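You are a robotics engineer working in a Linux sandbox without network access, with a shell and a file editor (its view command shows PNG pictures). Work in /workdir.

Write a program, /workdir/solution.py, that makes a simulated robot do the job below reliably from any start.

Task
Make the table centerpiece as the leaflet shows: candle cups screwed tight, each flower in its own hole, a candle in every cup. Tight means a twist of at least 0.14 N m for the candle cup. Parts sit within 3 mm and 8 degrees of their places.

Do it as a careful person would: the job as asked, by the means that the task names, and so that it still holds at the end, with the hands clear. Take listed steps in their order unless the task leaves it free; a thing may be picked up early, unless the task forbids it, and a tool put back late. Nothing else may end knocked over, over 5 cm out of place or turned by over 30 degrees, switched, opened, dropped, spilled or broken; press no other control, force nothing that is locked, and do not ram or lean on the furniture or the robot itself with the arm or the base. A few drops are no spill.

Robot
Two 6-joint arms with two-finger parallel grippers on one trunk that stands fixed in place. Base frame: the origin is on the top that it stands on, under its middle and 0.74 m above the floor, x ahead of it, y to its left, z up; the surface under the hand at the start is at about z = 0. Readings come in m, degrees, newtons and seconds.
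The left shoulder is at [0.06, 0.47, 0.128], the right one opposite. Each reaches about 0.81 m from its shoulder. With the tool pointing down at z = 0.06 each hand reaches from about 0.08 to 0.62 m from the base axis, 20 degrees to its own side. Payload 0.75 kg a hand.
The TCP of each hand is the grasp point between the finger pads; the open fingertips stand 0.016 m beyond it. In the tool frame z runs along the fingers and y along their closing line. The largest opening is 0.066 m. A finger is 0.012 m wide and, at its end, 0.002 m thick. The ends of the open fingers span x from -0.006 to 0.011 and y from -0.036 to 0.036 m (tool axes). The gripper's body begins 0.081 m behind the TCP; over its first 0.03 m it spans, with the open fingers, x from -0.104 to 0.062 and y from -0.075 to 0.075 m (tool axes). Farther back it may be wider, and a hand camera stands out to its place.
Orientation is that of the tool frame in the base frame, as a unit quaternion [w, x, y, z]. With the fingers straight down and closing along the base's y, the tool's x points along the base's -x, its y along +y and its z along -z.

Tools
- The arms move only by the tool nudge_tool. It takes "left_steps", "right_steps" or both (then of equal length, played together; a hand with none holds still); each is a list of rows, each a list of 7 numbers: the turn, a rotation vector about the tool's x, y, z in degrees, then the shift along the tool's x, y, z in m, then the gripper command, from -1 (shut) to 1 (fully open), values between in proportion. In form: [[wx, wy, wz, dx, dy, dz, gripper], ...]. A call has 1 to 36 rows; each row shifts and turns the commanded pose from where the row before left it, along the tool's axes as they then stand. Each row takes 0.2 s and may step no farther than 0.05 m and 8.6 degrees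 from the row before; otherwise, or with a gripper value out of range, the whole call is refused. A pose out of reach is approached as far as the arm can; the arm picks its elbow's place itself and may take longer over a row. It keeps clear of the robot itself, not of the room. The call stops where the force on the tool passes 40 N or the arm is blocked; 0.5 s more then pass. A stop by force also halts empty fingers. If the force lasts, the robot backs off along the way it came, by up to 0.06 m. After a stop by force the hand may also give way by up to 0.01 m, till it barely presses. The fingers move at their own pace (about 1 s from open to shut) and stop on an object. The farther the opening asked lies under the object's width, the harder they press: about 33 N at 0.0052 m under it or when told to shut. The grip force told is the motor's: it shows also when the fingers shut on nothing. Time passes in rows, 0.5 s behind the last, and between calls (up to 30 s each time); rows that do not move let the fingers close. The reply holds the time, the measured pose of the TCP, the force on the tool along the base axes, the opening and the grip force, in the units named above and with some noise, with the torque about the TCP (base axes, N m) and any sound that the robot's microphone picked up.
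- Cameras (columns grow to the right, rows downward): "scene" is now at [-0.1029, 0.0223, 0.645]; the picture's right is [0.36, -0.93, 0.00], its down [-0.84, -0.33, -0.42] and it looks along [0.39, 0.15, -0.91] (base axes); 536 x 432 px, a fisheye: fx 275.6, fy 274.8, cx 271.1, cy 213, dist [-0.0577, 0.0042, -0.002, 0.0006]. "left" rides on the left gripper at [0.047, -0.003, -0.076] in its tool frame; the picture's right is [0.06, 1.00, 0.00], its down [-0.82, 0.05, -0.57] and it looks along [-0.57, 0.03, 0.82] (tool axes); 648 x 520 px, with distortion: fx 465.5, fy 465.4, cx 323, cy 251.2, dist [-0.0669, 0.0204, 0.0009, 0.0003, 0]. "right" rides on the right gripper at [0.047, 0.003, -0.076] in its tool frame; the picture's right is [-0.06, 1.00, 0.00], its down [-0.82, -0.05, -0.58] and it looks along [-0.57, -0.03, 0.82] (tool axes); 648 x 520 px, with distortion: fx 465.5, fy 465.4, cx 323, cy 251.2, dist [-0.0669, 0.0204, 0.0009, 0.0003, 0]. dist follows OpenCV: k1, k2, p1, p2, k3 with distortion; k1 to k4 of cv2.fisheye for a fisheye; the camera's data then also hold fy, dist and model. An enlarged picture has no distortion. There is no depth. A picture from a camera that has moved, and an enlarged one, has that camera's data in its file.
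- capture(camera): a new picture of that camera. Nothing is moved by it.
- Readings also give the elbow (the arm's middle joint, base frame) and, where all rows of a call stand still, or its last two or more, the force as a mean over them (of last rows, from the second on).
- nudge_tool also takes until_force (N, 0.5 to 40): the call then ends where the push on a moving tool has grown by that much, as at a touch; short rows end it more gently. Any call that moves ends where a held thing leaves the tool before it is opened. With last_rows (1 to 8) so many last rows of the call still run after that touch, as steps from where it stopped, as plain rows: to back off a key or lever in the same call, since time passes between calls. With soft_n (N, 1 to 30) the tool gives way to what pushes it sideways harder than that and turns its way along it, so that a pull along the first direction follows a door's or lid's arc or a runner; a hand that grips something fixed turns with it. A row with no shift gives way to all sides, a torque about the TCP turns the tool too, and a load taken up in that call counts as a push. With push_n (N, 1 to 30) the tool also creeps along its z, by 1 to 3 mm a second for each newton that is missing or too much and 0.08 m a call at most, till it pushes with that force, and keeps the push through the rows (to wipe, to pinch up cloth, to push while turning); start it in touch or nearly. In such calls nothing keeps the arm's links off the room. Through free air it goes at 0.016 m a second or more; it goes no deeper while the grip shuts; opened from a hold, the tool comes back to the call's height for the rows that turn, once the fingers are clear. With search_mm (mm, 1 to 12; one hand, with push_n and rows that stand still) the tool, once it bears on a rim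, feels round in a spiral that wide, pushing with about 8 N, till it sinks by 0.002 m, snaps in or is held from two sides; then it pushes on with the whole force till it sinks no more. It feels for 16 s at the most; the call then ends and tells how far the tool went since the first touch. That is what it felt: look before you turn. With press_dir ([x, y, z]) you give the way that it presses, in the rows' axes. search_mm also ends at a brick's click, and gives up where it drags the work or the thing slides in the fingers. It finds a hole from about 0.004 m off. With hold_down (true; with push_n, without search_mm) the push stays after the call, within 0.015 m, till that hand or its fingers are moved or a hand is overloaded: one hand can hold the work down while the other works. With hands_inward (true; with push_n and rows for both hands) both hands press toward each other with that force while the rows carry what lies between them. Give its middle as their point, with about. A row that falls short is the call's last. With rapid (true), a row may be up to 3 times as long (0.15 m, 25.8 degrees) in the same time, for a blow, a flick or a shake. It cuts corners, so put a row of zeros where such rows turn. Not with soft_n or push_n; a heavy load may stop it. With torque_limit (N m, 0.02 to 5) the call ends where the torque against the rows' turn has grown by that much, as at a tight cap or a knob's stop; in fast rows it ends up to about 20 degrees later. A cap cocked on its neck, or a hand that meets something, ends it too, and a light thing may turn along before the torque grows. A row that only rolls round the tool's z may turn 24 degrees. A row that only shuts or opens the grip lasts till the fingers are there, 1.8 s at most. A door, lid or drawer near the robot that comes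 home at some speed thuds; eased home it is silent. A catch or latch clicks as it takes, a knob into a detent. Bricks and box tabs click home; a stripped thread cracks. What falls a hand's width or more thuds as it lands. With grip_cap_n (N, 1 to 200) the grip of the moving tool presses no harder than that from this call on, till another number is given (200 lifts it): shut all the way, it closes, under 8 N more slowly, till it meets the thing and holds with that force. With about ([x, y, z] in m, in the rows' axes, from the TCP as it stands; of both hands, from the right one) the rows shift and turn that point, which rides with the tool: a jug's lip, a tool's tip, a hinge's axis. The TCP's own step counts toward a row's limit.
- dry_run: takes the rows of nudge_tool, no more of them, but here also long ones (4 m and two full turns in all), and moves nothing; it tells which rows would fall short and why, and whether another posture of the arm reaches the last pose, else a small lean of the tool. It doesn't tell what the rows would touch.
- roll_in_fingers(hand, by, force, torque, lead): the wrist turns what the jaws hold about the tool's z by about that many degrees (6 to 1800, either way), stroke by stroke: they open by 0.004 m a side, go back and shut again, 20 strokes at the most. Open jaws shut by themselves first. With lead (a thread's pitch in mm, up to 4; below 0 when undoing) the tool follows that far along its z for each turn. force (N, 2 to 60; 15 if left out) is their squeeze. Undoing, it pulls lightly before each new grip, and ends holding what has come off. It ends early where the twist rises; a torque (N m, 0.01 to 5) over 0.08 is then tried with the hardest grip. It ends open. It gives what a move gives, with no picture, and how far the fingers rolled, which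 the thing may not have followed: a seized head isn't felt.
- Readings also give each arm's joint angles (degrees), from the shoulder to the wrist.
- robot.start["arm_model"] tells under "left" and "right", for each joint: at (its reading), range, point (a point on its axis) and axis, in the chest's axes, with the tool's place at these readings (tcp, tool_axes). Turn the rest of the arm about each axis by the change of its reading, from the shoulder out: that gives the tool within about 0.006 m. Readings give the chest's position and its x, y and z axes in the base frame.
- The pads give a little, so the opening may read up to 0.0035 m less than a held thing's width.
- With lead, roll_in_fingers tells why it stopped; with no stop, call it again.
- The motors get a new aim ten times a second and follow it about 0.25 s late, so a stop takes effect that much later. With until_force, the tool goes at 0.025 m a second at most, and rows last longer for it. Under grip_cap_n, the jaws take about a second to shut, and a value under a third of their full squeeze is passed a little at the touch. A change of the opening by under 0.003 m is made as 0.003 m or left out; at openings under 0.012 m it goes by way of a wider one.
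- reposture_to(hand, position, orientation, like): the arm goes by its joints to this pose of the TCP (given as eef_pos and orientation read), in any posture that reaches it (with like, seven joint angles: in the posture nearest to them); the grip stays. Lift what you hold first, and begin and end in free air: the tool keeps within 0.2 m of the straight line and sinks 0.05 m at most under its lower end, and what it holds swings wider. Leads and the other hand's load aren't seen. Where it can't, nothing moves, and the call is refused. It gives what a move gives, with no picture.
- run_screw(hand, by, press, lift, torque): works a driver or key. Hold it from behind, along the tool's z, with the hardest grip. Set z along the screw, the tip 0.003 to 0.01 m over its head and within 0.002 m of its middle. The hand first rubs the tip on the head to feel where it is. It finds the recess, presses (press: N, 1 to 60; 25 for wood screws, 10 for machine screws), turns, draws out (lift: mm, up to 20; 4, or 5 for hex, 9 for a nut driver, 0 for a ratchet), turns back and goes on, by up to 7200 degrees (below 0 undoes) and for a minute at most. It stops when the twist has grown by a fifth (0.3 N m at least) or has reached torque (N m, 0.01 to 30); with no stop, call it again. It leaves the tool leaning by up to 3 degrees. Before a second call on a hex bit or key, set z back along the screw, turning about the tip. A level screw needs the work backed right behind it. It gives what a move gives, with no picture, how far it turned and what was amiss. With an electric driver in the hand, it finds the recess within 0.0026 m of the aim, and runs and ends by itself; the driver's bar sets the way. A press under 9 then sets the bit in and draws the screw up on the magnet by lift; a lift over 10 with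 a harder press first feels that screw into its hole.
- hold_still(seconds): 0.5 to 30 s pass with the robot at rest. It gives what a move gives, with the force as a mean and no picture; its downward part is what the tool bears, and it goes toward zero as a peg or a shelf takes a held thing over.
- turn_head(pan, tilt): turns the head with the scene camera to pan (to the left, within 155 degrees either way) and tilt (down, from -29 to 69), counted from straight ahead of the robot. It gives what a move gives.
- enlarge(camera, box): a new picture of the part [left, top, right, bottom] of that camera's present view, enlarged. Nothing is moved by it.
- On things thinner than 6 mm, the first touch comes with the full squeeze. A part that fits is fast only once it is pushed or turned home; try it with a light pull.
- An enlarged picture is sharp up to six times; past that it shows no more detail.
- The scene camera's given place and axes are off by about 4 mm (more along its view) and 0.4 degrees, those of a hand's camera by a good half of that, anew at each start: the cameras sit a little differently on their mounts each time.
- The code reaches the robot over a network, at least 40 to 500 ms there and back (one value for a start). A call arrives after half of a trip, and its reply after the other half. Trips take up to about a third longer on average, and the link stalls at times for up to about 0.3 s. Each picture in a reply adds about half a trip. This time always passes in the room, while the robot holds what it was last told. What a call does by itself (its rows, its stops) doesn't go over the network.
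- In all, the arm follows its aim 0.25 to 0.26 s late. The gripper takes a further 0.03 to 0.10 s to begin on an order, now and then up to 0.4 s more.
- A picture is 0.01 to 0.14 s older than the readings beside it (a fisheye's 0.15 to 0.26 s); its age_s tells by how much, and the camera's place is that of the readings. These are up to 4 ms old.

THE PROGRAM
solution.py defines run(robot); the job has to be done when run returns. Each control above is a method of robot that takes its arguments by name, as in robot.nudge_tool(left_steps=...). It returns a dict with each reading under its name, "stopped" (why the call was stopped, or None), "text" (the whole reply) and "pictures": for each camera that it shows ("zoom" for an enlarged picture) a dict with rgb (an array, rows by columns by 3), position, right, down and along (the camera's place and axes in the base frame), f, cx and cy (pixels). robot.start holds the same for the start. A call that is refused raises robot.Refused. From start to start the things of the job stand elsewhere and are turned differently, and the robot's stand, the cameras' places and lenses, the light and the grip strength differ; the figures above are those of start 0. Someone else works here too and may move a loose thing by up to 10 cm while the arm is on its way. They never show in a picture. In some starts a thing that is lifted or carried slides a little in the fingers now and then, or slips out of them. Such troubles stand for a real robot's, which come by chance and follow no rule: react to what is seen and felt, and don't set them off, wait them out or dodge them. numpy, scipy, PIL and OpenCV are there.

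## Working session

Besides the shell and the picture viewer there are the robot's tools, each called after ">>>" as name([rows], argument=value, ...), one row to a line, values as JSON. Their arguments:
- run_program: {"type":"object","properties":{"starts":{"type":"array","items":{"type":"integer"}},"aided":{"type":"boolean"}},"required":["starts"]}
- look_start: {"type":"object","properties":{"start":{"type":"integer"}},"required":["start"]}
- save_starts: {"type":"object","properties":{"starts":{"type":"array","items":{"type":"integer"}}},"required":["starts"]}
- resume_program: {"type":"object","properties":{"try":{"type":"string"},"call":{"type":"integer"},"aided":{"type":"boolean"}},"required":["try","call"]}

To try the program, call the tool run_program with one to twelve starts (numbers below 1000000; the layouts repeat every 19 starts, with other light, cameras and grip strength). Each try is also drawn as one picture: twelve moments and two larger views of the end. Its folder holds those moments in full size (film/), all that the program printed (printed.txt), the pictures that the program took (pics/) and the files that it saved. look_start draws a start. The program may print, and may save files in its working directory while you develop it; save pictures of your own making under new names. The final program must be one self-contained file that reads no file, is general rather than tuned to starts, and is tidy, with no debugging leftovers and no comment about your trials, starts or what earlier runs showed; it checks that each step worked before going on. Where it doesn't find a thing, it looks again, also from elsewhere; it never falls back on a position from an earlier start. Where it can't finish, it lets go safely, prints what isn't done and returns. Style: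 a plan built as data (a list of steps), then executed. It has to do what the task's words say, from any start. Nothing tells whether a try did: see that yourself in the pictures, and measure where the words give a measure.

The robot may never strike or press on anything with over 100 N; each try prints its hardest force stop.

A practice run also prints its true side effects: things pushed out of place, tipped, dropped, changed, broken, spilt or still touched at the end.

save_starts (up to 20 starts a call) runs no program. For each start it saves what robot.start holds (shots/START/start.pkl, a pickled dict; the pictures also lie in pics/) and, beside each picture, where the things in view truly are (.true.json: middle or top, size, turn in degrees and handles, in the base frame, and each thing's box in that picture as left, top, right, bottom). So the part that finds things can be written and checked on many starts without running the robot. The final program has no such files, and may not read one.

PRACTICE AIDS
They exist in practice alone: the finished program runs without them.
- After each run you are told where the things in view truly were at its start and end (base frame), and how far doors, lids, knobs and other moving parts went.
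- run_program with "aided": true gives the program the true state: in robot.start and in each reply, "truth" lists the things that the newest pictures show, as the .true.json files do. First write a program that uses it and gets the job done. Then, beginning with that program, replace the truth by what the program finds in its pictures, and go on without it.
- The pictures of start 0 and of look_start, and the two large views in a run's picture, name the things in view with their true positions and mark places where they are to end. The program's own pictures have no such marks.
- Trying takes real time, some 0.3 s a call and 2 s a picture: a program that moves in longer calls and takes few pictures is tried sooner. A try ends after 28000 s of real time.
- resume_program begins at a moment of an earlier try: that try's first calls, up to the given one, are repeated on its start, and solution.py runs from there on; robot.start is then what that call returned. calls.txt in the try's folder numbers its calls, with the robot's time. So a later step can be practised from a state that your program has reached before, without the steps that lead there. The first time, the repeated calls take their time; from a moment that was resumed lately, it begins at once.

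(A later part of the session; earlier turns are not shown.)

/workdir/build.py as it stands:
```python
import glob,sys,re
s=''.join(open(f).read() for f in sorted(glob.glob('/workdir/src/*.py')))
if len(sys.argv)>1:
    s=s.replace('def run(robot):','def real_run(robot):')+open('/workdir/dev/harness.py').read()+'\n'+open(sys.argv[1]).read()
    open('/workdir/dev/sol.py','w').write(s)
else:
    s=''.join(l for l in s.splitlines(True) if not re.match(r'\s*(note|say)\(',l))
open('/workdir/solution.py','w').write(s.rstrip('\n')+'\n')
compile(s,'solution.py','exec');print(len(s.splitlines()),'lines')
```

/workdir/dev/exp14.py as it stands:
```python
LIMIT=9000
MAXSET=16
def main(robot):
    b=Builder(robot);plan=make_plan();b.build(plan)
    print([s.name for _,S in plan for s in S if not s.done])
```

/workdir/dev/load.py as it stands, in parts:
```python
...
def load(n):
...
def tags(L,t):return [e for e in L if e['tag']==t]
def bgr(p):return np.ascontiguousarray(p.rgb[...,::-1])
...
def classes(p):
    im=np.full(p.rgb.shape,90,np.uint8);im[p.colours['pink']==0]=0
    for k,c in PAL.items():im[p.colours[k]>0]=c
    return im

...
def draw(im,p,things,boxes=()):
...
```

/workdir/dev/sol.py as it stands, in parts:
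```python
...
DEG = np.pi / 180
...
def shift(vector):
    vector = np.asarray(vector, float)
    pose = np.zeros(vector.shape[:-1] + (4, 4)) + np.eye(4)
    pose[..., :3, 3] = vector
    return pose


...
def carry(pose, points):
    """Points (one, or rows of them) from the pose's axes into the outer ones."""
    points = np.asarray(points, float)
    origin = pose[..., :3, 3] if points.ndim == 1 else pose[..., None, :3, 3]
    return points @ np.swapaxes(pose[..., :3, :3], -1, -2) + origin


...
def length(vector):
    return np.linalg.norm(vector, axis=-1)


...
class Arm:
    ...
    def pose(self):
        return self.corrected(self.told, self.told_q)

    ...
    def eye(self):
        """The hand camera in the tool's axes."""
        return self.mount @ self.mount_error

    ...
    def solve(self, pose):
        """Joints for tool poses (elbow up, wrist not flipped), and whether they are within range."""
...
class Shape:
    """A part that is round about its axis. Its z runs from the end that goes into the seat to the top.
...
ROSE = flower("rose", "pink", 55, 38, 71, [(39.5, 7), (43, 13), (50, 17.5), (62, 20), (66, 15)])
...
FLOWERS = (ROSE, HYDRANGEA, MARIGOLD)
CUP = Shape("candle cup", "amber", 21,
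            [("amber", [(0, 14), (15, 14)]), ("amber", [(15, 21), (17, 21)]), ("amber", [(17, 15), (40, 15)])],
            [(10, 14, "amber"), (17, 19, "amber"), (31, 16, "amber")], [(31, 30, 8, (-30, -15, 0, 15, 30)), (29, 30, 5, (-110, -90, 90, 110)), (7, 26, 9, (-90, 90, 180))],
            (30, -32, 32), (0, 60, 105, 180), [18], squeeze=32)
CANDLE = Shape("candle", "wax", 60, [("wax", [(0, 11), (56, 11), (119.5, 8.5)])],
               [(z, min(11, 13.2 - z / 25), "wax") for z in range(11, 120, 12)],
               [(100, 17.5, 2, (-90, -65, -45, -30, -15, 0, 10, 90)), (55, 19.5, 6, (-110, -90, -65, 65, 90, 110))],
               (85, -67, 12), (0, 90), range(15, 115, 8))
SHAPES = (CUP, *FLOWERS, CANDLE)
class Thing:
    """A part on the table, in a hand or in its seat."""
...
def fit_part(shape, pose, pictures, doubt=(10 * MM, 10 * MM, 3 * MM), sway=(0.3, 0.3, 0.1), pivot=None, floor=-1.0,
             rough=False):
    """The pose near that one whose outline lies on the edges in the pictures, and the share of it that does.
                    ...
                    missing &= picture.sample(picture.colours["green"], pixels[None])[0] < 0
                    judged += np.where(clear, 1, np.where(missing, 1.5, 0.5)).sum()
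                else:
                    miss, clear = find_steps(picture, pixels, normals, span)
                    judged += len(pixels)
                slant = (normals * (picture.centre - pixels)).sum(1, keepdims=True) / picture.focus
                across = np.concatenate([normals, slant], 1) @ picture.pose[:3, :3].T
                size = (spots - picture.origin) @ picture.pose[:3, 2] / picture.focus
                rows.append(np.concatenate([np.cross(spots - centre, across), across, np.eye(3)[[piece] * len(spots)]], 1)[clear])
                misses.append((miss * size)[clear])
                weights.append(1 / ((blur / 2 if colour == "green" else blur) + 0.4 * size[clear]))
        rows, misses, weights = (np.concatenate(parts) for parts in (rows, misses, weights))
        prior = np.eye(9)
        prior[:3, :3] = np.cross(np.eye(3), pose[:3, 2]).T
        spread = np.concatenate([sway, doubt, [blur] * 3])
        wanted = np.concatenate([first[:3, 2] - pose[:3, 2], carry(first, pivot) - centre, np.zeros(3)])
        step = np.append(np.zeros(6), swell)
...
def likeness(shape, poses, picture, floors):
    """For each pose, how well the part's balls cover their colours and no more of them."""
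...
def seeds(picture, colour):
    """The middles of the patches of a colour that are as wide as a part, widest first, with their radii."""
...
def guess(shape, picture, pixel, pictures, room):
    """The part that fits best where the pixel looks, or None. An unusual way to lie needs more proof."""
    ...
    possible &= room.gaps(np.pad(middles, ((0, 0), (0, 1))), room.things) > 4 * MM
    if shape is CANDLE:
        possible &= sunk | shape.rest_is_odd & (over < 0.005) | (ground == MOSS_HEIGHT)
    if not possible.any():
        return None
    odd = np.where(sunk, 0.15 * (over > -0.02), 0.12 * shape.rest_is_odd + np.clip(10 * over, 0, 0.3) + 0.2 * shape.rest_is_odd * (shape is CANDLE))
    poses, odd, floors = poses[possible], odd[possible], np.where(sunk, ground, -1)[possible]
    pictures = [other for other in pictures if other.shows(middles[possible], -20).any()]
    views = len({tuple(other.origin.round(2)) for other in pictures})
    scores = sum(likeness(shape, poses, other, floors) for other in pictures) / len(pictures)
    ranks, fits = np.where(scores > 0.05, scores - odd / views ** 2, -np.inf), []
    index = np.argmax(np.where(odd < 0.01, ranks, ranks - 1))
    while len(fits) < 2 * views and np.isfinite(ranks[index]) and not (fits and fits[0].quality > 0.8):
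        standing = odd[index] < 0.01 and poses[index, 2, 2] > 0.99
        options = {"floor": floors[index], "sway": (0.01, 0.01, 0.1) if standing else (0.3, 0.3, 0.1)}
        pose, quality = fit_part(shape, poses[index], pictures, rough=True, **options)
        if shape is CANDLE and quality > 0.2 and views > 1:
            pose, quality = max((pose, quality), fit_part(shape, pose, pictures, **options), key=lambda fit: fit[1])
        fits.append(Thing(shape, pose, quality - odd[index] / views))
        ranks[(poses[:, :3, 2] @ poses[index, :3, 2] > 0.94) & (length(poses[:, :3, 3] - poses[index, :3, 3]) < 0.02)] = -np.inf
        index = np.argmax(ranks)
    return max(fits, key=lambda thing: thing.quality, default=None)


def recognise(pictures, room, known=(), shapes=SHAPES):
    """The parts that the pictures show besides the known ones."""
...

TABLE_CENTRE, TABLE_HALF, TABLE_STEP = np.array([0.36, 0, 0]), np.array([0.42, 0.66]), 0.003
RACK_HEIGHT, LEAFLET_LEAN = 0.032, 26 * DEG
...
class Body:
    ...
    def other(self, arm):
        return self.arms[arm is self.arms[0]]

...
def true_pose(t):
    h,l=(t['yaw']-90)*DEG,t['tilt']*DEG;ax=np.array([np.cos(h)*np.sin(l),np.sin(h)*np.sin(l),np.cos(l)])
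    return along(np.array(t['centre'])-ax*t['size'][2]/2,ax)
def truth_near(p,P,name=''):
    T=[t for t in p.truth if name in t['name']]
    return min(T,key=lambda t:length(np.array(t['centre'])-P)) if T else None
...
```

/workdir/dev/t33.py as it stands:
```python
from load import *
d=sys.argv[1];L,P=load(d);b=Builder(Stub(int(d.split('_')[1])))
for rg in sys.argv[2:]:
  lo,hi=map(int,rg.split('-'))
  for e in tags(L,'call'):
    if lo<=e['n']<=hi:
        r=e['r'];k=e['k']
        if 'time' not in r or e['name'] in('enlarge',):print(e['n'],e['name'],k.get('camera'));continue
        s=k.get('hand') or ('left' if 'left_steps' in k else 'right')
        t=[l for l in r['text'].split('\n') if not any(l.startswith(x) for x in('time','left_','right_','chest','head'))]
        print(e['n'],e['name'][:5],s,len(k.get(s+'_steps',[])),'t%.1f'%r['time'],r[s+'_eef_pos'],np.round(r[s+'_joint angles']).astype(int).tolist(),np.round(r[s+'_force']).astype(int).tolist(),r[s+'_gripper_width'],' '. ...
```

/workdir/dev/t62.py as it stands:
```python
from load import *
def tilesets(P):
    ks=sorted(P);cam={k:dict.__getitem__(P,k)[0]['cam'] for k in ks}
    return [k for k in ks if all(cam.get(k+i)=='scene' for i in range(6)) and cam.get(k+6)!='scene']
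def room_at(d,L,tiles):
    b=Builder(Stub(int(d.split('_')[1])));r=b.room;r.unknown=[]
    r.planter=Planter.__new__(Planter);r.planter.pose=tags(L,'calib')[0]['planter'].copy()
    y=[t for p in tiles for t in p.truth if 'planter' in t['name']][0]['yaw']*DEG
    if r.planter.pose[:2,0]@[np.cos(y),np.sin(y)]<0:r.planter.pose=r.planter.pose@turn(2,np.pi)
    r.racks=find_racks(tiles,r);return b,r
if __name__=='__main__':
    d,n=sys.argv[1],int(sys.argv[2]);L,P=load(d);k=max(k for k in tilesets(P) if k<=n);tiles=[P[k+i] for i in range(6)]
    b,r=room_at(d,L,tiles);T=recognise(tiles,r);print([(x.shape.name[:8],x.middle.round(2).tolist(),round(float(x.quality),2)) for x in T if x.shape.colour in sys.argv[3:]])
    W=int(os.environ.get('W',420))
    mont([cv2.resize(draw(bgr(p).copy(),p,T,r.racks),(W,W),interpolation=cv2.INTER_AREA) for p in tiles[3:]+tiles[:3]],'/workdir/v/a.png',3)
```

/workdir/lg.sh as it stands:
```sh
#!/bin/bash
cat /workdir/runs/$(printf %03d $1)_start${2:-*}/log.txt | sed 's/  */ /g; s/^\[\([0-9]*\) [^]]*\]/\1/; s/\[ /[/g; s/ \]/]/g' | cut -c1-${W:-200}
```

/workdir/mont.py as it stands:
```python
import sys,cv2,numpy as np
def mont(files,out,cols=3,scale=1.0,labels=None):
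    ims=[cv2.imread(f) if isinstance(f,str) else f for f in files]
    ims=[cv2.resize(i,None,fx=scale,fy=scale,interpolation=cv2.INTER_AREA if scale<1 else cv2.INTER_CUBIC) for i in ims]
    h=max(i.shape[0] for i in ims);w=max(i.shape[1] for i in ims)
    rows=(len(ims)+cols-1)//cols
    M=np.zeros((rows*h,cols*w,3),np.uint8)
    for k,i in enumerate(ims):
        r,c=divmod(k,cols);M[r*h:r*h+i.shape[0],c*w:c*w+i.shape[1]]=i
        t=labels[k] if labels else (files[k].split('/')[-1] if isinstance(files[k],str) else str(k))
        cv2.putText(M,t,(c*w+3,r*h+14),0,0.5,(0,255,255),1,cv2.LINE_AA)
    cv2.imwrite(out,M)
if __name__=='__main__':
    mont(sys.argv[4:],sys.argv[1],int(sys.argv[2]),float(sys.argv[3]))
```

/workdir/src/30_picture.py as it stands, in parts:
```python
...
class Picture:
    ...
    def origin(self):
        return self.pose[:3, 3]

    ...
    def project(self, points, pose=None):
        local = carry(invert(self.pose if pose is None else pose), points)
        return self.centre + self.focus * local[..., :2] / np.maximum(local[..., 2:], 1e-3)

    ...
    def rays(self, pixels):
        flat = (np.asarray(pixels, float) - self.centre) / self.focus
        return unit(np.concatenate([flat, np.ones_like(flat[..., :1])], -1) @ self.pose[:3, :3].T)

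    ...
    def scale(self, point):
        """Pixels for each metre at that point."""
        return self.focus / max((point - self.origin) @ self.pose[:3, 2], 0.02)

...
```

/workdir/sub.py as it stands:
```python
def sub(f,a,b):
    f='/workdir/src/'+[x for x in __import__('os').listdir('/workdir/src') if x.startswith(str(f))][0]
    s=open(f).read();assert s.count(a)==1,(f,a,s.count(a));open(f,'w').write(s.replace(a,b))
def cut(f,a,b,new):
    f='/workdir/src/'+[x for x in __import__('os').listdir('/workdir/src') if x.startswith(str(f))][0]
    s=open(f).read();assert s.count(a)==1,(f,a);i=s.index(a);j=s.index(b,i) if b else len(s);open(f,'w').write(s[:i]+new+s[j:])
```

View /workdir/v/a.png

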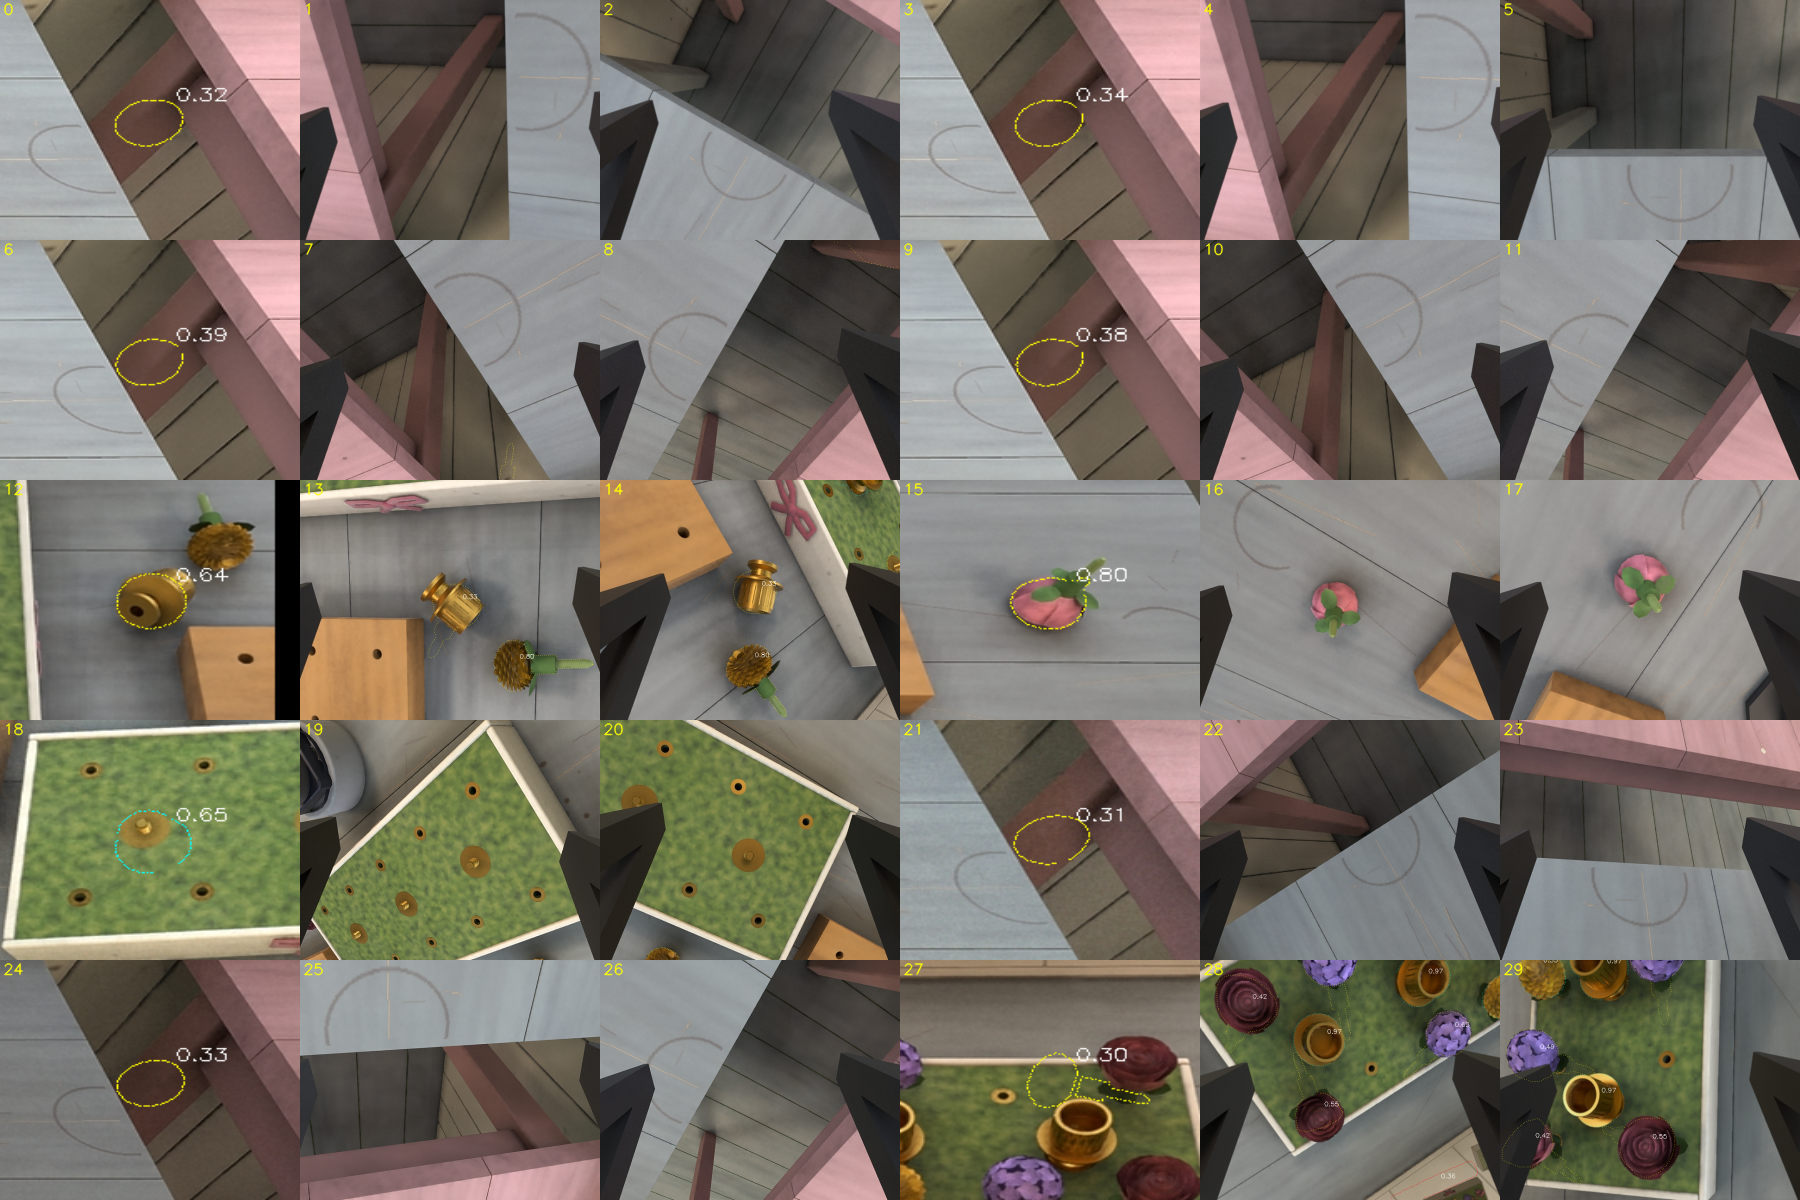

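```bash
cd /workdir && W=165 ./lg.sh 41 145 | awk '$1>=60 && $1<=640' | grep -v "twist\|STOPPED\|planter moved\|enter\| sits\| down " | sed 's/candle cup/cup/; s/TRUTH/T/' | cut -c1-140 | head -70
```

```text
68 pick cup [0.088 -0.165 0.021] tilt 0 q 0.98 left 0.031 30 cost 1.74 open 0.046 T d[-63.5 176.8 0.1] tilt 0/0.1
71 hover 0.99 0.98 [0.298 -1.24 -1.248]
79 shut left cup 0.031 30 w 0.0286 off [0.735 -0.304 0.222]
81 measure left 1 q 0.86 True moved [0.3 -0.5 0.3] ang 30 w 0.0283 T d[-63.3 178. 48.7] tilt 0/1.0
82 SETBACK stopped in row 12 (left hand): the held thing left the tool; the commanded pose is now the measured one
83 LOST cup
98 pick cup [0.102 0.022 0.018] tilt 107 q 0.72 left 0.007 -90 cost 7.23 open 0.042 T d[-48.2 362.8 -1.7] tilt 0/106.5
101 hover 0.66 0.72 [0.348 -0.141 -0.315]
106 shut left cup 0.007 -90 w 0.0406 off [-0.032 0.523 -0.469]
107 SETBACK the fingers missed the cup
121 pick cup [0.404 -0.532 0.022] tilt 0 q 0.99 right 0.031 30 cost 2.96 open 0.046 T d[-11.1 -3.1 0.5] tilt 0/0.1
124 hover 0.97 0.99 [0.166 -1.349 -1.208]
131 shut right cup 0.031 30 w 0.0294 off [-0.175 -0.461 -0.525]
133 measure right 1 q 0.9 True moved [0.1 0.3 0.3] ang 30 w 0.0294 T d[-10.4 -3.3 1.] tilt 1/0.3
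136 measure right 1 q 0.89 True moved [0.1 0. 0.3] ang 30 w 0.0294 T d[-7.3 -1.8 -0.6] tilt 0/0.2
169 tighten left 0 300
179 shut left cup 0.031 0 w 0.0291 off [0.159 0.277 0.065]
191 shut left cup 0.031 0 w 0.0294 off [0.1 0.356 -0.128]
203 shut left cup 0.031 0 w 0.0294 off [-0.366 0.604 0.139]
214 shut left cup 0.031 0 w 0.0294 off [-0.739 -0.5 -0.16]
228 ===== screw on cup stud 2
241 pick cup [0.141 -0.343 0.02] tilt 0 q 0.98 right 0.031 0 cost 1.45 open 0.046 T d[-10. -0.6 -1.1] tilt 0/0.2
244 hover 1.0 0.98 [0.381 0.365 -0.463]
248 shut right cup 0.031 0 w 0.0294 off [-0.154 0.984 0.008]
250 measure right 1 q 0.89 True moved [-0.4 0.2 -0.1] ang -0 w 0.0294 T d[-9.5 -1.3 -1.] tilt 0/0.4
253 measure right 1 q 0.67 True moved [-0.2 0. -0.] ang -0 w 0.0294 T d[-8.5 -2. -1.2] tilt 1/0.7
277 SETBACK the cup did not go in
283 measure right 2 q 0.88 True moved [-2.6 -1. -1.7] ang -2 w 0.0283 T d[-7.3 -2.4 -0.3] tilt 116/114.1
287 measure right 1 q 0.6 True moved [-0. 0.7 0.1] ang -2 w 0.0283 T d[-8.4 -1.7 -0.8] tilt 3/0.7
309 tighten right 0 300
320 shut right cup 0.031 0 w 0.0294 off [-0.118 0.329 -1.134]
332 shut right cup 0.031 0 w 0.0294 off [0.491 0.494 -0.608]
342 shut right cup 0.031 0 w 0.0294 off [-0.143 0.515 -1.33]
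358 ===== screw on cup stud 3
370 pick cup [0.101 0.021 0.017] tilt 0 q 0.52 right 0.031 -15 cost 1.1 open 0.046 T d[-244.6 31.4 -50.4] tilt 0/0.1
373 hover 0.29 0.52 [-1.752 1.281 -0.022]
373 SETBACK the cup has been moved
387 pick cup [0.101 0.021 0.016] tilt 0 q 0.49 right 0.031 -15 cost 1.12 open 0.046 T d[-244.9 31. -50.7] tilt 0/0.0
390 hover 0.27 0.49 [-1.479 1.257 -0.059]
390 SETBACK the cup has been moved
438 pick cup [0.102 0.022 0.017] tilt 0 q 0.5 right 0.031 -15 cost 1.1 open 0.046 T d[-244. 31.7 -50.1] tilt 0/0.0
441 hover 0.27 0.5 [-2.354 1.311 -0.167]
441 SETBACK the cup has been moved
455 pick cup [0.101 0.021 0.017] tilt 101 q 0.66 left 0.007 -90 cost 5.5 open 0.042 T d[-244.2 30.5 -48.6] tilt 0/101.4
459 hover 0.66 0.66 [0.566 -2.151 -0.617]
463 shut left cup 0.007 -90 w 0.0406 off [0.071 0.589 0.365]
464 SETBACK the fingers missed the cup
478 pick cup [0.101 0.023 0.017] tilt 0 q 0.5 right 0.031 -15 cost 1.15 open 0.046 T d[-245.2 33. -50.4] tilt 0/0.0
481 hover 0.29 0.5 [-1.767 0.952 0.021]
481 SETBACK the cup has been moved
495 pick cup [0.101 0.021 0.02] tilt 108 q 0.71 left 0.007 -90 cost 5.34 open 0.042 T d[-244.2 30.3 -46.] tilt 0/107.5
499 hover 0.62 0.71 [-0.02 0.471 -1.185]
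503 shut left cup 0.007 -90 w 0.0408 off [0.124 0.655 0.531]
504 SETBACK the fingers missed the cup
552 pick cup [0.1 0.02 0.017] tilt 0 q 0.5 right 0.031 -15 cost 1.11 open 0.046 T d[-246.4 29.8 -50.4] tilt 0/0.1
555 hover 0.28 0.5 [-1.69 1.624 -0.137]
555 SETBACK the cup has been moved
569 pick cup [0.1 0.02 0.017] tilt 0 q 0.51 right 0.031 -15 cost 1.1 open 0.046 T d[-245.8 30.4 -50.2] tilt 0/0.0
572 hover 0.27 0.51 [-1.865 1.155 0.007]
572 SETBACK the cup has been moved
586 pick cup [0.1 0.02 0.018] tilt 103 q 0.83 left 0.007 90 cost 5.81 open 0.042 T d[-245.8 29. -47.3] tilt 0/103.4
590 hover 0.69 0.83 [-1.302 -0.261 -2.191]
596 shut left cup 0.007 90 w 0.0252 off [-0.613 0.213 -0.]
598 measure left 1 q 0.66 True moved [0.1 -0.1 0.3] ang 90 w 0.0252 T d[-246.5 28.7 4.7] tilt 0/103.1
603 measure left 2 q 0.86 True moved [-1.1 -0.2 0.2] ang 93 w 0.0252 T d[-127.5 -44.1 117.4] tilt 0/33.1
608 shut right cup 0.031 -15 w 0.0296 off [-0.493 0.17 -1.216]
610 REFUSED reposture_to it found no way there; nothing moved
613 measure right 2 q 0.84 True moved [1.8 0.4 0.1] ang -16 w 0.0296 T d[-127.1 -43.6 117.5] tilt 0/31.4
618 measure right 1 q 0.78 True moved [0.1 -0.3 0.1] ang -16 w 0.0296 T d[-13. -104.9 58.3] tilt 0/0.4
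636 tighten right -15 315
```

```bash
cd /workdir && for s in 26 144 29; do W=165 ./lg.sh 41 $s | grep "pick candle cup\|LOST\|shut.*0.007\|shut.*0.029 \|put down" | sed 's/candle cup/cup/; s/TRUTH.*//' | cut -c1-110 | head -12; echo; done; cd dev; cat > t64.py <<'E'
from t62 import *
CASES=[('41_145',n) for n in(98,370,387,438,455,478,495,552,569,586)]+[('41_26',311)]
def case(d,n):
    L,P=load(d);k=max(k for k in tilesets(P) if k<=n);tiles=[P[k+i] for i in range(6)];b,r=room_at(d,L,tiles)
    return r,tiles,[P[j] for j in sorted(P) if k+5<j<=n][-2:]
if __name__=='__main__':
    ims=[]
    for d,n in [CASES[i] for i in (0,1,6,9)]:
        r,tiles,hand=case(d,n);F=[x for x in recognise(hand,r,shapes=(CUP,))];t=min(F,key=lambda x:length(x.middle-[.1,.02,.02]))
        for h in hand:
            u=h.project(t.middle).astype(int);s=int(h.scale(t.middle)*.04)
            ims.append(cv2.resize(cv2.copyMakeBorder(draw(bgr(h).copy(),h,[t]),s,s,s,s,0)[u[1]:u[1]+2*s,u[0]:u[0]+2*s],(380,380)))
    mont(ims,'/workdir/v/a.png',4)
E
python3 t64.py
```

```text
70 pick cup [0.361 -0.158 0.02] tilt 0 q 0.99 right 0.031 0 cost 1.14 open 0.046 
79 LOST cup
94 pick cup [0.42 -0.364 0.02] tilt 0 q 0.98 right 0.031 0 cost 1.16 open 0.046 
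144 shut right cup 0.031 -15 w 0.029 off [-0.23 0.095 -0.794]
193 pick cup [0.582 -0.377 0.02] tilt 0 q 1.0 right 0.031 0 cost 1.31 open 0.046 
337 pick cup [0.39 -0.185 0.015] tilt 101 q 0.36 right 0.007 90 cost 6.54 open 0.042 
350 shut right cup 0.007 90 w 0.0284 off [1.304 -0.471 -0.65]
372 put down cup [0.121 0.073 0.019] tilt 0
392 pick cup [0.109 0.056 0.017] tilt 176 q 0.87 left 0.007 180 cost 5.15 open 0.042 
405 shut left cup 0.007 180 w 0.0238 off [0.084 0.308 2.019]

70 pick cup [0.104 -0.268 0.02] tilt 0 q 0.99 right 0.031 15 cost 2.52 open 0.046 
172 pick cup [0.497 -0.149 0.021] tilt 0 q 0.99 right 0.031 30 cost 2.54 open 0.046 
279 pick cup [0.527 -0.281 0.02] tilt 0 q 0.99 right 0.031 0 cost 4.05 open 0.046 
289 put down cup [0.341 -0.012 0.019] tilt 0
308 pick cup [0.34 -0.012 0.02] tilt 0 q 0.99 left 0.031 0 cost 1.12 open 0.046 
325 LOST cup
340 pick cup [0.341 -0.011 0.021] tilt 0 q 0.99 left 0.031 0 cost 1.14 open 0.046 
1066 LOST marigold

196 pick cup [0.424 -0.15 0.021] tilt 0 q 0.99 right 0.031 -15 cost 4.18 open 0.046 
205 put down cup [0.402 -0.079 0.019] tilt 0
225 pick cup [0.119 -0.326 0.02] tilt 0 q 0.99 right 0.031 -15 cost 4.24 open 0.046 
237 put down cup [0.459 -0.125 0.019] tilt 0
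270 pick cup [0.458 -0.124 0.021] tilt 0 q 0.99 right 0.031 -15 cost 4.25 open 0.046 
283 put down cup [0.484 -0.073 0.019] tilt 0
303 pick cup [0.483 -0.072 0.021] tilt 0 q 0.99 right 0.031 -15 cost 9.13 open 0.046 
312 LOST cup
327 pick cup [0.404 -0.078 0.022] tilt 0 q 0.98 right 0.031 -15 cost 4.24 open 0.046 
336 put down cup [0.421 -0.068 0.019] tilt 0
356 pick cup [0.499 -0.309 0.021] tilt 0 q 0.99 right 0.031 -15 cost 4.25 open 0.046 
364 put down cup [0.418 -0.137 0.019] tilt 0
```

View /workdir/v/a.png

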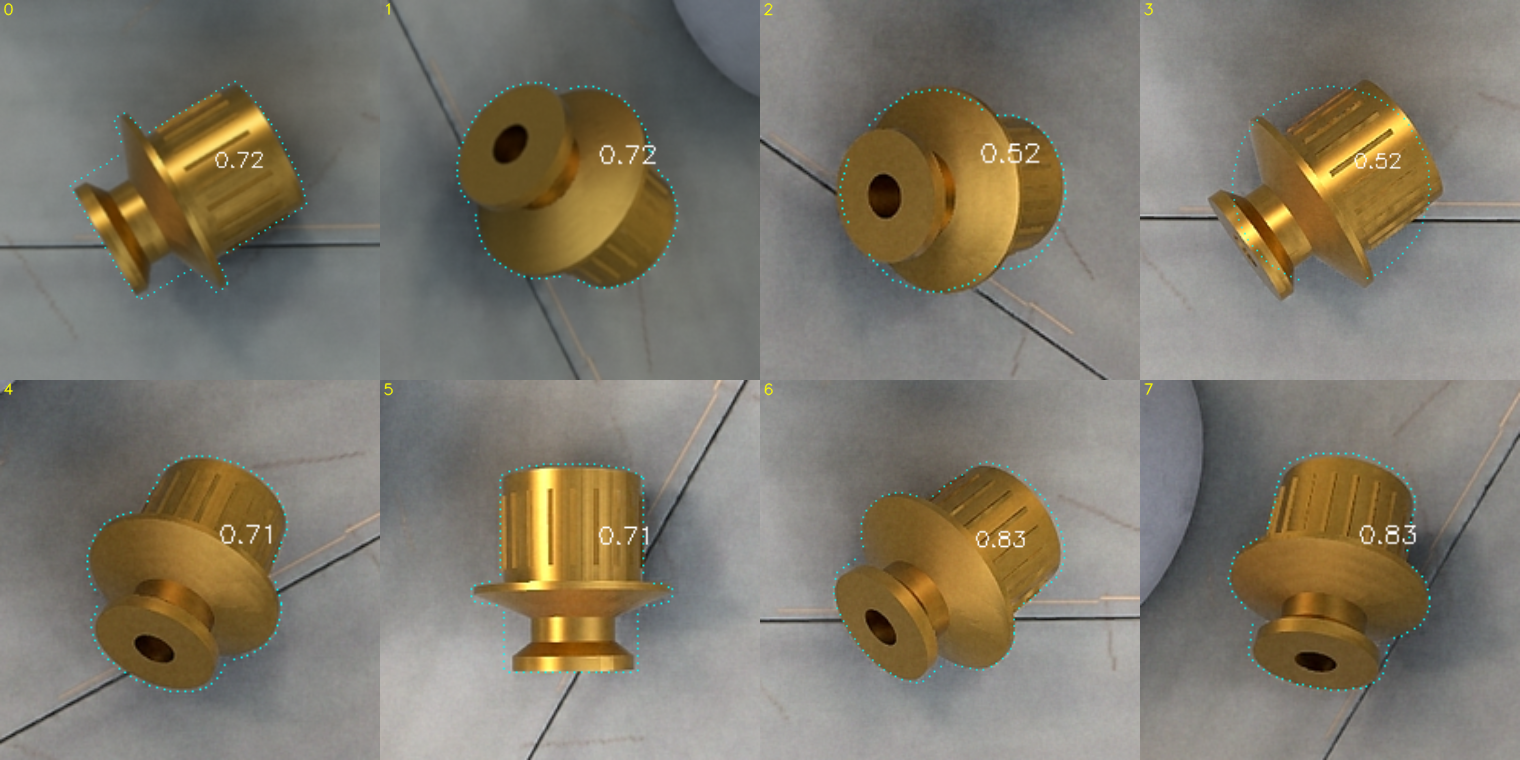

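```bash
cd /workdir; ls -la v/a.png dev/t64.py; W=150 ./lg.sh 41 26 | awk '$1>=335 && $1<=430' | sed 's/candle cup/cup/; s/TRUTH/T/' | grep -v "twist" | cut -c1-150
```

```text
-rw-r--r-- 1 agent agent     767 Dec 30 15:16 dev/t64.py
-rw-r--r-- 1 agent agent 1305942 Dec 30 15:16 v/a.png
337 pick cup [0.39 -0.185 0.015] tilt 101 q 0.36 right 0.007 90 cost 6.54 open 0.042 T d[42.8 -157.7 -50.4] tilt 0/101.2
340 hover 0.4 0.36 [0.999 -0.585 -0.882]
350 shut right cup 0.007 90 w 0.0284 off [1.304 -0.471 -0.65]
352 measure right 1 q 0.6 False moved [-3.2 0.3 0.3] ang 90 w 0.0284 T d[40.7 -155.5 1.6] tilt 0/101.1
357 measure right 2 q 0.44 True moved [-1.6 0.2 3.3] ang 85 w 0.0284 T d[17.9 -82.9 109.2] tilt 0/30.6
365 shut left cup 0.031 30 w 0.0209 off [0.141 -0.535 -0.658]
371 measure left 2 q 0.34 True moved [-1.4 2.8 9.5] ang 24 w 0.0202 T d[19.9 -89.3 103.] tilt 0/31.5
372 put down cup [0.121 0.073 0.019] tilt 0
376 STOPPED row 1 (left hand): the held thing left the tool
392 pick cup [0.109 0.056 0.017] tilt 176 q 0.87 left 0.007 180 cost 5.15 open 0.042 T d[-136.8 80.9 -47.8] tilt 0/176.2
396 hover 0.93 0.87 [0.137 -0.171 -0.144]
405 shut left cup 0.007 180 w 0.0238 off [0.084 0.308 2.019]
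407 measure left 1 q 0.8 True moved [-0.4 0.6 -0.1] ang -180 w 0.0235 T d[-132.4 81.1 5.] tilt 0/175.5
413 measure left 2 q 0.83 True moved [-0.1 -0.2 -0.5] ang -179 w 0.0233 T d[7.8 -56.7 109.4] tilt 0/106.0
423 shut right cup 0.031 30 w 0.0295 off [0.512 1.304 -0.362]
429 measure right 2 q 0.87 True moved [-0. -2.2 0.9] ang 31 w 0.0295 T d[8.1 -56.2 107.7] tilt 0/107.2
```

```bash
cd /workdir && cat > /tmp/e2.py <<'E'
from sub import *
cut(45,'CUP = Shape(','CANDLE = Shape(','''CUP = Shape("candle cup", "amber", 21,
            [("amber", [(0, 13.3), (3, 13.3), (6, 8.3)]), ("amber", [(11.5, 8.3), (15.5, 21), (17, 21)]),
             ("amber", [(17, 15), (40, 15)]), ("amber", [(6, 8.3), (11.5, 8.3)])],
            [(8, 14, "amber"), (17, 19, "amber"), (31, 16, "amber")],
            [(31, 30, 8, (-30, -15, 0, 15, 30)), (29, 30, 5, (-110, -90, 90, 110)),
             (0.5, 26, 9, (-90,)), (4, 26, 9, (90,)), (7, 26, 9, (180,))],
            (30, -32, 32), (0, 60, 105, 180), [18], squeeze=32)
''')
sub(50,"np.eye(3)[[piece] * len(spots)]","np.eye(3)[[piece % 3] * len(spots)]")
sub(50,'''    views = len({tuple(other.origin.round(2)) for other in pictures})
''','''    views = len({tuple(other.origin.round(2)) for other in pictures})
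    if not views:
        return None
''')
sub(50,"    while len(fits) < 2 * views and np.isfinite(ranks[index]) and not (fits and fits[0].quality > 0.8):",
"""    tries, alike = (7 * views, 0.87) if shape is CUP else (2 * views, 0.94)  # a cup's balls hardly tell how it lies
    while len(fits) < tries and np.isfinite(ranks[index]) and not (fits and fits[-1].quality > 0.8):""")
sub(50,"@ poses[index, :3, 2] > 0.94)","@ poses[index, :3, 2] > alike)")
sub(50,"np.array([0.36, 0, 0]), np.array([0.42, 0.66])","np.array([0.36, 0.036, 0]), np.array([0.42, 0.66])")
E
python3 /tmp/e2.py && python3 build.py dev/exp14.py && cd dev && cat > t65.py <<'E'
from t64 import *
import time
for d,n in CASES+[('41_26',337),('41_26',392),('41_26',613)]:
    r,tiles,hand=case(d,n);t0=time.time();H=recognise(tiles,r);t1=time.time();F=recognise(hand,r);t2=time.time()
    A=[np.eye(3)-np.outer(*[p.rays(p.size/2)]*2) for p in hand];c=np.linalg.solve(sum(A),sum(m@p.origin for m,p in zip(A,hand)))
    f=lambda T:[(x.shape.name[:8],round(float(x.quality),2),int(np.arccos(x.pose[2,2])/DEG),int(np.arctan2(x.pose[1,2],x.pose[0,2])/DEG)) for x in T if length(x.middle-c)<.06]
    print(d,n,'head',f(H),'hand',f(F),'%.1fs %.1fs'%(t1-t0,t2-t1))
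E
python3 t65.py
```

```text
2230 lines
41_145 98 head [('candle c', 0.36, 0, 134)] hand [('candle c', 0.82, 105, 124)] 5.6s 0.6s
41_145 370 head [('candle c', 0.35, 0, 129)] hand [('candle c', 0.83, 102, 123)] 5.0s 0.7s
41_145 387 head [('candle c', 0.35, 0, 126)] hand [('candle c', 0.83, 101, 123)] 5.1s 0.7s
41_145 438 head [('candle c', 0.37, 0, 126)] hand [('candle c', 0.78, 104, 124)] 4.8s 1.0s
41_145 455 head [('candle c', 0.38, 0, 125)] hand [('candle c', 0.72, 103, 124)] 4.1s 1.0s
41_145 478 head [('candle c', 0.35, 0, 132)] hand [('candle c', 0.81, 99, 122)] 5.2s 0.8s
41_145 495 head [('candle c', 0.34, 0, 127)] hand [('candle c', 0.79, 106, 123)] 4.7s 1.0s
41_145 552 head [('candle c', 0.35, 0, 130)] hand [('candle c', 0.8, 104, 121)] 5.1s 0.8s
41_145 569 head [('candle c', 0.36, 0, 134)] hand [('candle c', 0.8, 102, 122)] 5.0s 0.6s
41_145 586 head [('candle c', 0.36, 0, 131)] hand [('candle c', 0.84, 102, 122)] 4.9s 0.7s
41_26 311 head [('candle c', 0.77, 106, -39)] hand [('candle c', 0.67, 103, -39)] 4.4s 2.6s
41_26 337 head [('candle c', 0.76, 106, -39)] hand [('candle c', 0.65, 103, -40)] 4.4s 2.1s
41_26 392 head [('candle c', 0.86, 0, -173)] hand [('candle c', 0.86, 177, 86)] 3.8s 0.7s
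41_26 613 head [('rose', 0.8, 73, 127)] hand [] 3.5s 0.6s
```

```bash
cd /workdir/dev && python3 - <<'E'
from t64 import *
r,tiles,hand=case('41_26',613)
for p in hand:
    S=seeds(p,'pink');print([(round(a*1e3,1),b.tolist()) for a,b in S])
    for a,px in S[:2]:
        g=guess(ROSE,p,px,hand,r);print(g and (round(g.quality,2),g.middle,np.arccos(g.pose[2,2])/DEG))
t=truth_near(hand[0],np.array([.334,-.487,.034]));T=true_pose(t);print(t['tilt'],t['centre'],t['size'])
pose,q=fit_part(ROSE,shift([-.003,.004,0])@T,hand);print(q,carry(pose,ROSE.middle),np.arccos(pose[2,2])/DEG,[likeness(ROSE,pose[None],p,-1) for p in hand])
ims=[]
for h in hand:
    u=h.project(carry(pose,ROSE.middle)).astype(int);s=int(h.scale(pose[:3,3])*.04)
    for im in(draw(bgr(h).copy(),h,[Thing(ROSE,pose)]),classes(h)):ims.append(cv2.resize(cv2.copyMakeBorder(im,s,s,s,s,0)[u[1]:u[1]+2*s,u[0]:u[0]+2*s],(300,300)))
mont(ims,'/workdir/v/a.png',4)
E
cd ..; W=160 ./lg.sh 41 152 | awk '$1>=405 && $1<=445 || $1>=660 && $1<=680' | cut -c1-170; cd dev; W=0 python3 t33.py 41_152 417-426 672-678
```

```text
[(np.float64(14.4), [295, 260])]
(np.float64(0.13), array([ 0.3205, -0.4901,  0.0502]), np.float64(32.11948714376887))
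[(np.float64(14.4), [304, 208])]
(np.float64(0.04), array([ 0.3457, -0.4902,  0.0563]), np.float64(19.239159972554994))
180 [0.334, -0.487, 0.034] [0.04, 0.04, 0.068]
0.7934337094780421 [ 0.3337 -0.4854  0.0105] 179.52632869167704 [array([0.2473]), array([0.1235])]
414 pick rose [0.292 -0.415 0.018] tilt 71 q 0.93 right 0.025 -90 cost 2.15 open 0.029 TRUTH d[8.7 -1.9 -1.5] tilt 71/70.7
417 hover 0.96 0.93 [0.39 -0.017 0.811]
424 STOPPED row 1 (right hand): the force on the tool passed its limit at 46 N (the readings are from after the stop)
424 shut right rose 0.025 -90 w 0.0191 off [1.576 -0.681 0.619]
425 SETBACK the fingers missed the rose
440 pick rose [0.271 0.532 0.019] tilt 71 q 0.9 left 0.058 -70 cost 2.26 open 0.055 TRUTH d[5.9 -1.6 -1.] tilt 71/71.3
443 hover 0.95 0.9 [-0.102 -0.207 0.956]
670 push [0.192 -0.407 0.017] [0.027 0.039 0.] right [0.181 -0.372 0.021] cost 5.284726136395376
677 SETBACK the arm fell short of its aim
417 enlarge right
418 nudge right 5 t823.9 [0.2753, -0.4454, 0.048] [-15, -17, 0, 149, 31, 49, 73] [0, -1, 3] 0.029 
419 repos right 0 t824.9 [0.2751, -0.4472, 0.0464] [-15, -17, 0, 149, 31, 49, 73] [0, 0, 3] 0.029 
420 nudge right 6 t826.8 [0.2793, -0.4412, 0.0206] [-12, -11, 0, 151, 35, 42, 70] [-2, -3, 10] 0.029 
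421 repos right 0 t827.8 [0.2791, -0.4412, 0.0204] [-12, -11, 0, 151, 35, 42, 70] [-2, -9, 20] 0.029 
422 repos right 0 t828.8 [0.2789, -0.4412, 0.0204] [-12, -11, 0, 151, 34, 41, 71] [-3, -14, 17] 0.0287 
423 repos right 0 t829.7 [0.2785, -0.441, 0.0204] [-12, -11, 0, 151, 34, 41, 72] [-2, -15, 18] 0.0284 
424 nudge right 1 t831.4 [0.2745, -0.439, 0.02] [-11, -12, 0, 151, 33, 42, 72] [-4, 0, 11] 0.0191 
425 nudge right 1 t832.6 [0.2754, -0.4397, 0.0206] [-12, -12, 0, 151, 33, 42, 72] [0, 1, 0] 0.0281 
426 hold_ right 0 t834.4 [0.2755, -0.4397, 0.0206] [-12, -12, 0, 151, 33, 42, 72] [0, 1, 1] 0.0281 
672 nudge right 27 t1248.1 [0.1667, -0.3731, 0.0805] [37, -34, 0, 150, 4, 66, -21] [0, 1, 3] 0.0026 
673 nudge right 5 t1249.9 [0.1679, -0.373, 0.0486] [37, -29, 0, 154, 4, 57, -21] [0, 1, 2] 0.0026 
674 nudge right 6 t1251.2 [0.1688, -0.3741, 0.0362] [37, -27, 0, 156, 4, 54, -21] [0, 1, 3] 0.0026 
675 nudge right 1 t1252.2 [0.1686, -0.3743, 0.036] [37, -27, 0, 156, 4, 54, -21] [0, 1, 3] 0.0026 
676 nudge right 1 t1253.2 [0.1686, -0.3743, 0.0358] [37, -27, 0, 156, 4, 54, -21] [0, 0, 4] 0.0026 
677 nudge right 1 t1254.1 [0.1684, -0.3742, 0.0357] [37, -27, 0, 156, 4, 54, -21] [-1, 0, 3] 0.0026 
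678 hold_ right 0 t1255.9 [0.1682, -0.3744, 0.0354] [37, -27, 0, 156, 4, 54, -21] [0, 0, 3] 0.0026 
```

View /workdir/v/a.png

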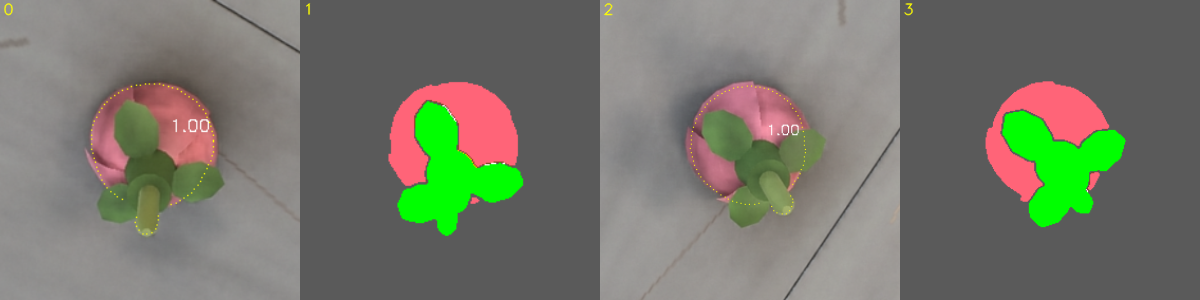

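```bash
cd /workdir/dev && python3 - <<'E'
from load import *
L,P=load('41_152')
for e in tags(L,'call'):
    if e['n'] in(674,677):print(e['n'],e['r']['text'][-420:],e['k'])
t=[t for t in P[417].truth];print([(x['name'],x['centre'],x['yaw']) for x in t if length(np.array(x['centre'])-[.28,-.43,0])<.2])
ims=[cv2.resize(bgr(P[k]),(420,336)) for k in sorted(P) if 410<k<=417 and P[k].cam!='scene'][-3:]
mont(ims,'/workdir/v/b.png',4)
E
```

```text
674 -21.0]
right_elbow: [-0.0061, -0.52, 0.422]
right hand out of reach, approached as far as the arm can: row 3 (row 3: the arm would meet the robot's body; short by 0.006 m and 0.0 degrees)
right joints allow a turn about the tool's z of: [20.0, 0.0]
chest position: [-0.0001, 0.0001, 0.1279]
chest axes: [[1.0, 0.0, 0.0], [0.0, 1.0, 0.0], [0.0, 0.0, 1.0]]
head pan, tilt: [-0.1, 60.0]
stops so far: 1, the hardest at 46 N {'right_steps': [[0.11522008706472252, -0.016332797718406393, 0.0601475952442946, -0.00013290238774127383, -0.0009315381466830086, 0.007153642376862342, -0.9090909090909091], [0.08180757945408157, 0.04159360908885455, 0.05773548009606937, 0.00016723323010101043, -0.0007447414577272937, 0.006817307115516279, -0.9090909090909091], [0.0887678561539524, 0.04426880174556911, 0.05738730495971, 0.00017072804936982267, -0.0007588878117908981, 0.00681173338677777, -0.9090909090909091], [0.09594295059344642, 0.04705145625010396, 0.05656782676774815, 0.00017392130271884354, -0.0007730814674717368, 0.0068059916987857, -0.9090909090909091], [0.0, 1.985698217969706e-16, 6.215535001698843e-18, 1.1102230246251565e-16, 5.551115123125783e-17, 1.3877787807814457e-17, -0.9090909090909091], [0.0, 0.0, 0.0, 2.7755575615628914e-17, 0.0, 0.0, -0.9090909090909091]]}
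677 21.0]
right_elbow: [-0.0059, -0.519, 0.423]
right hand out of reach, approached as far as the arm can: row 1 (row 1: the arm would meet the robot's body; short by 0.022 m and 5.0 degrees)
right joints allow a turn about the tool's z of: [20.0, 0.0]
chest position: [-0.0001, 0.0001, 0.1279]
chest axes: [[1.0, 0.0, 0.0], [0.0, 1.0, 0.0], [0.0, 0.0, 1.0]]
head pan, tilt: [-0.1, 60.0]
stops so far: 1, the hardest at 46 N {'right_steps': [[-1.3255925827254798, 4.391283505888965, 0.08114522023465462, 0.015961014488774572, 0.004865029150650568, 0.01222150671046227, -0.9090909090909091]]}
[('rose pick', [0.277, -0.432, 0.013], 161.0), ('hydrangea pick', [0.428, -0.399, 0.02], 13.0), ('rose pick', [0.182, -0.385, 0.013], 8.0)]
```

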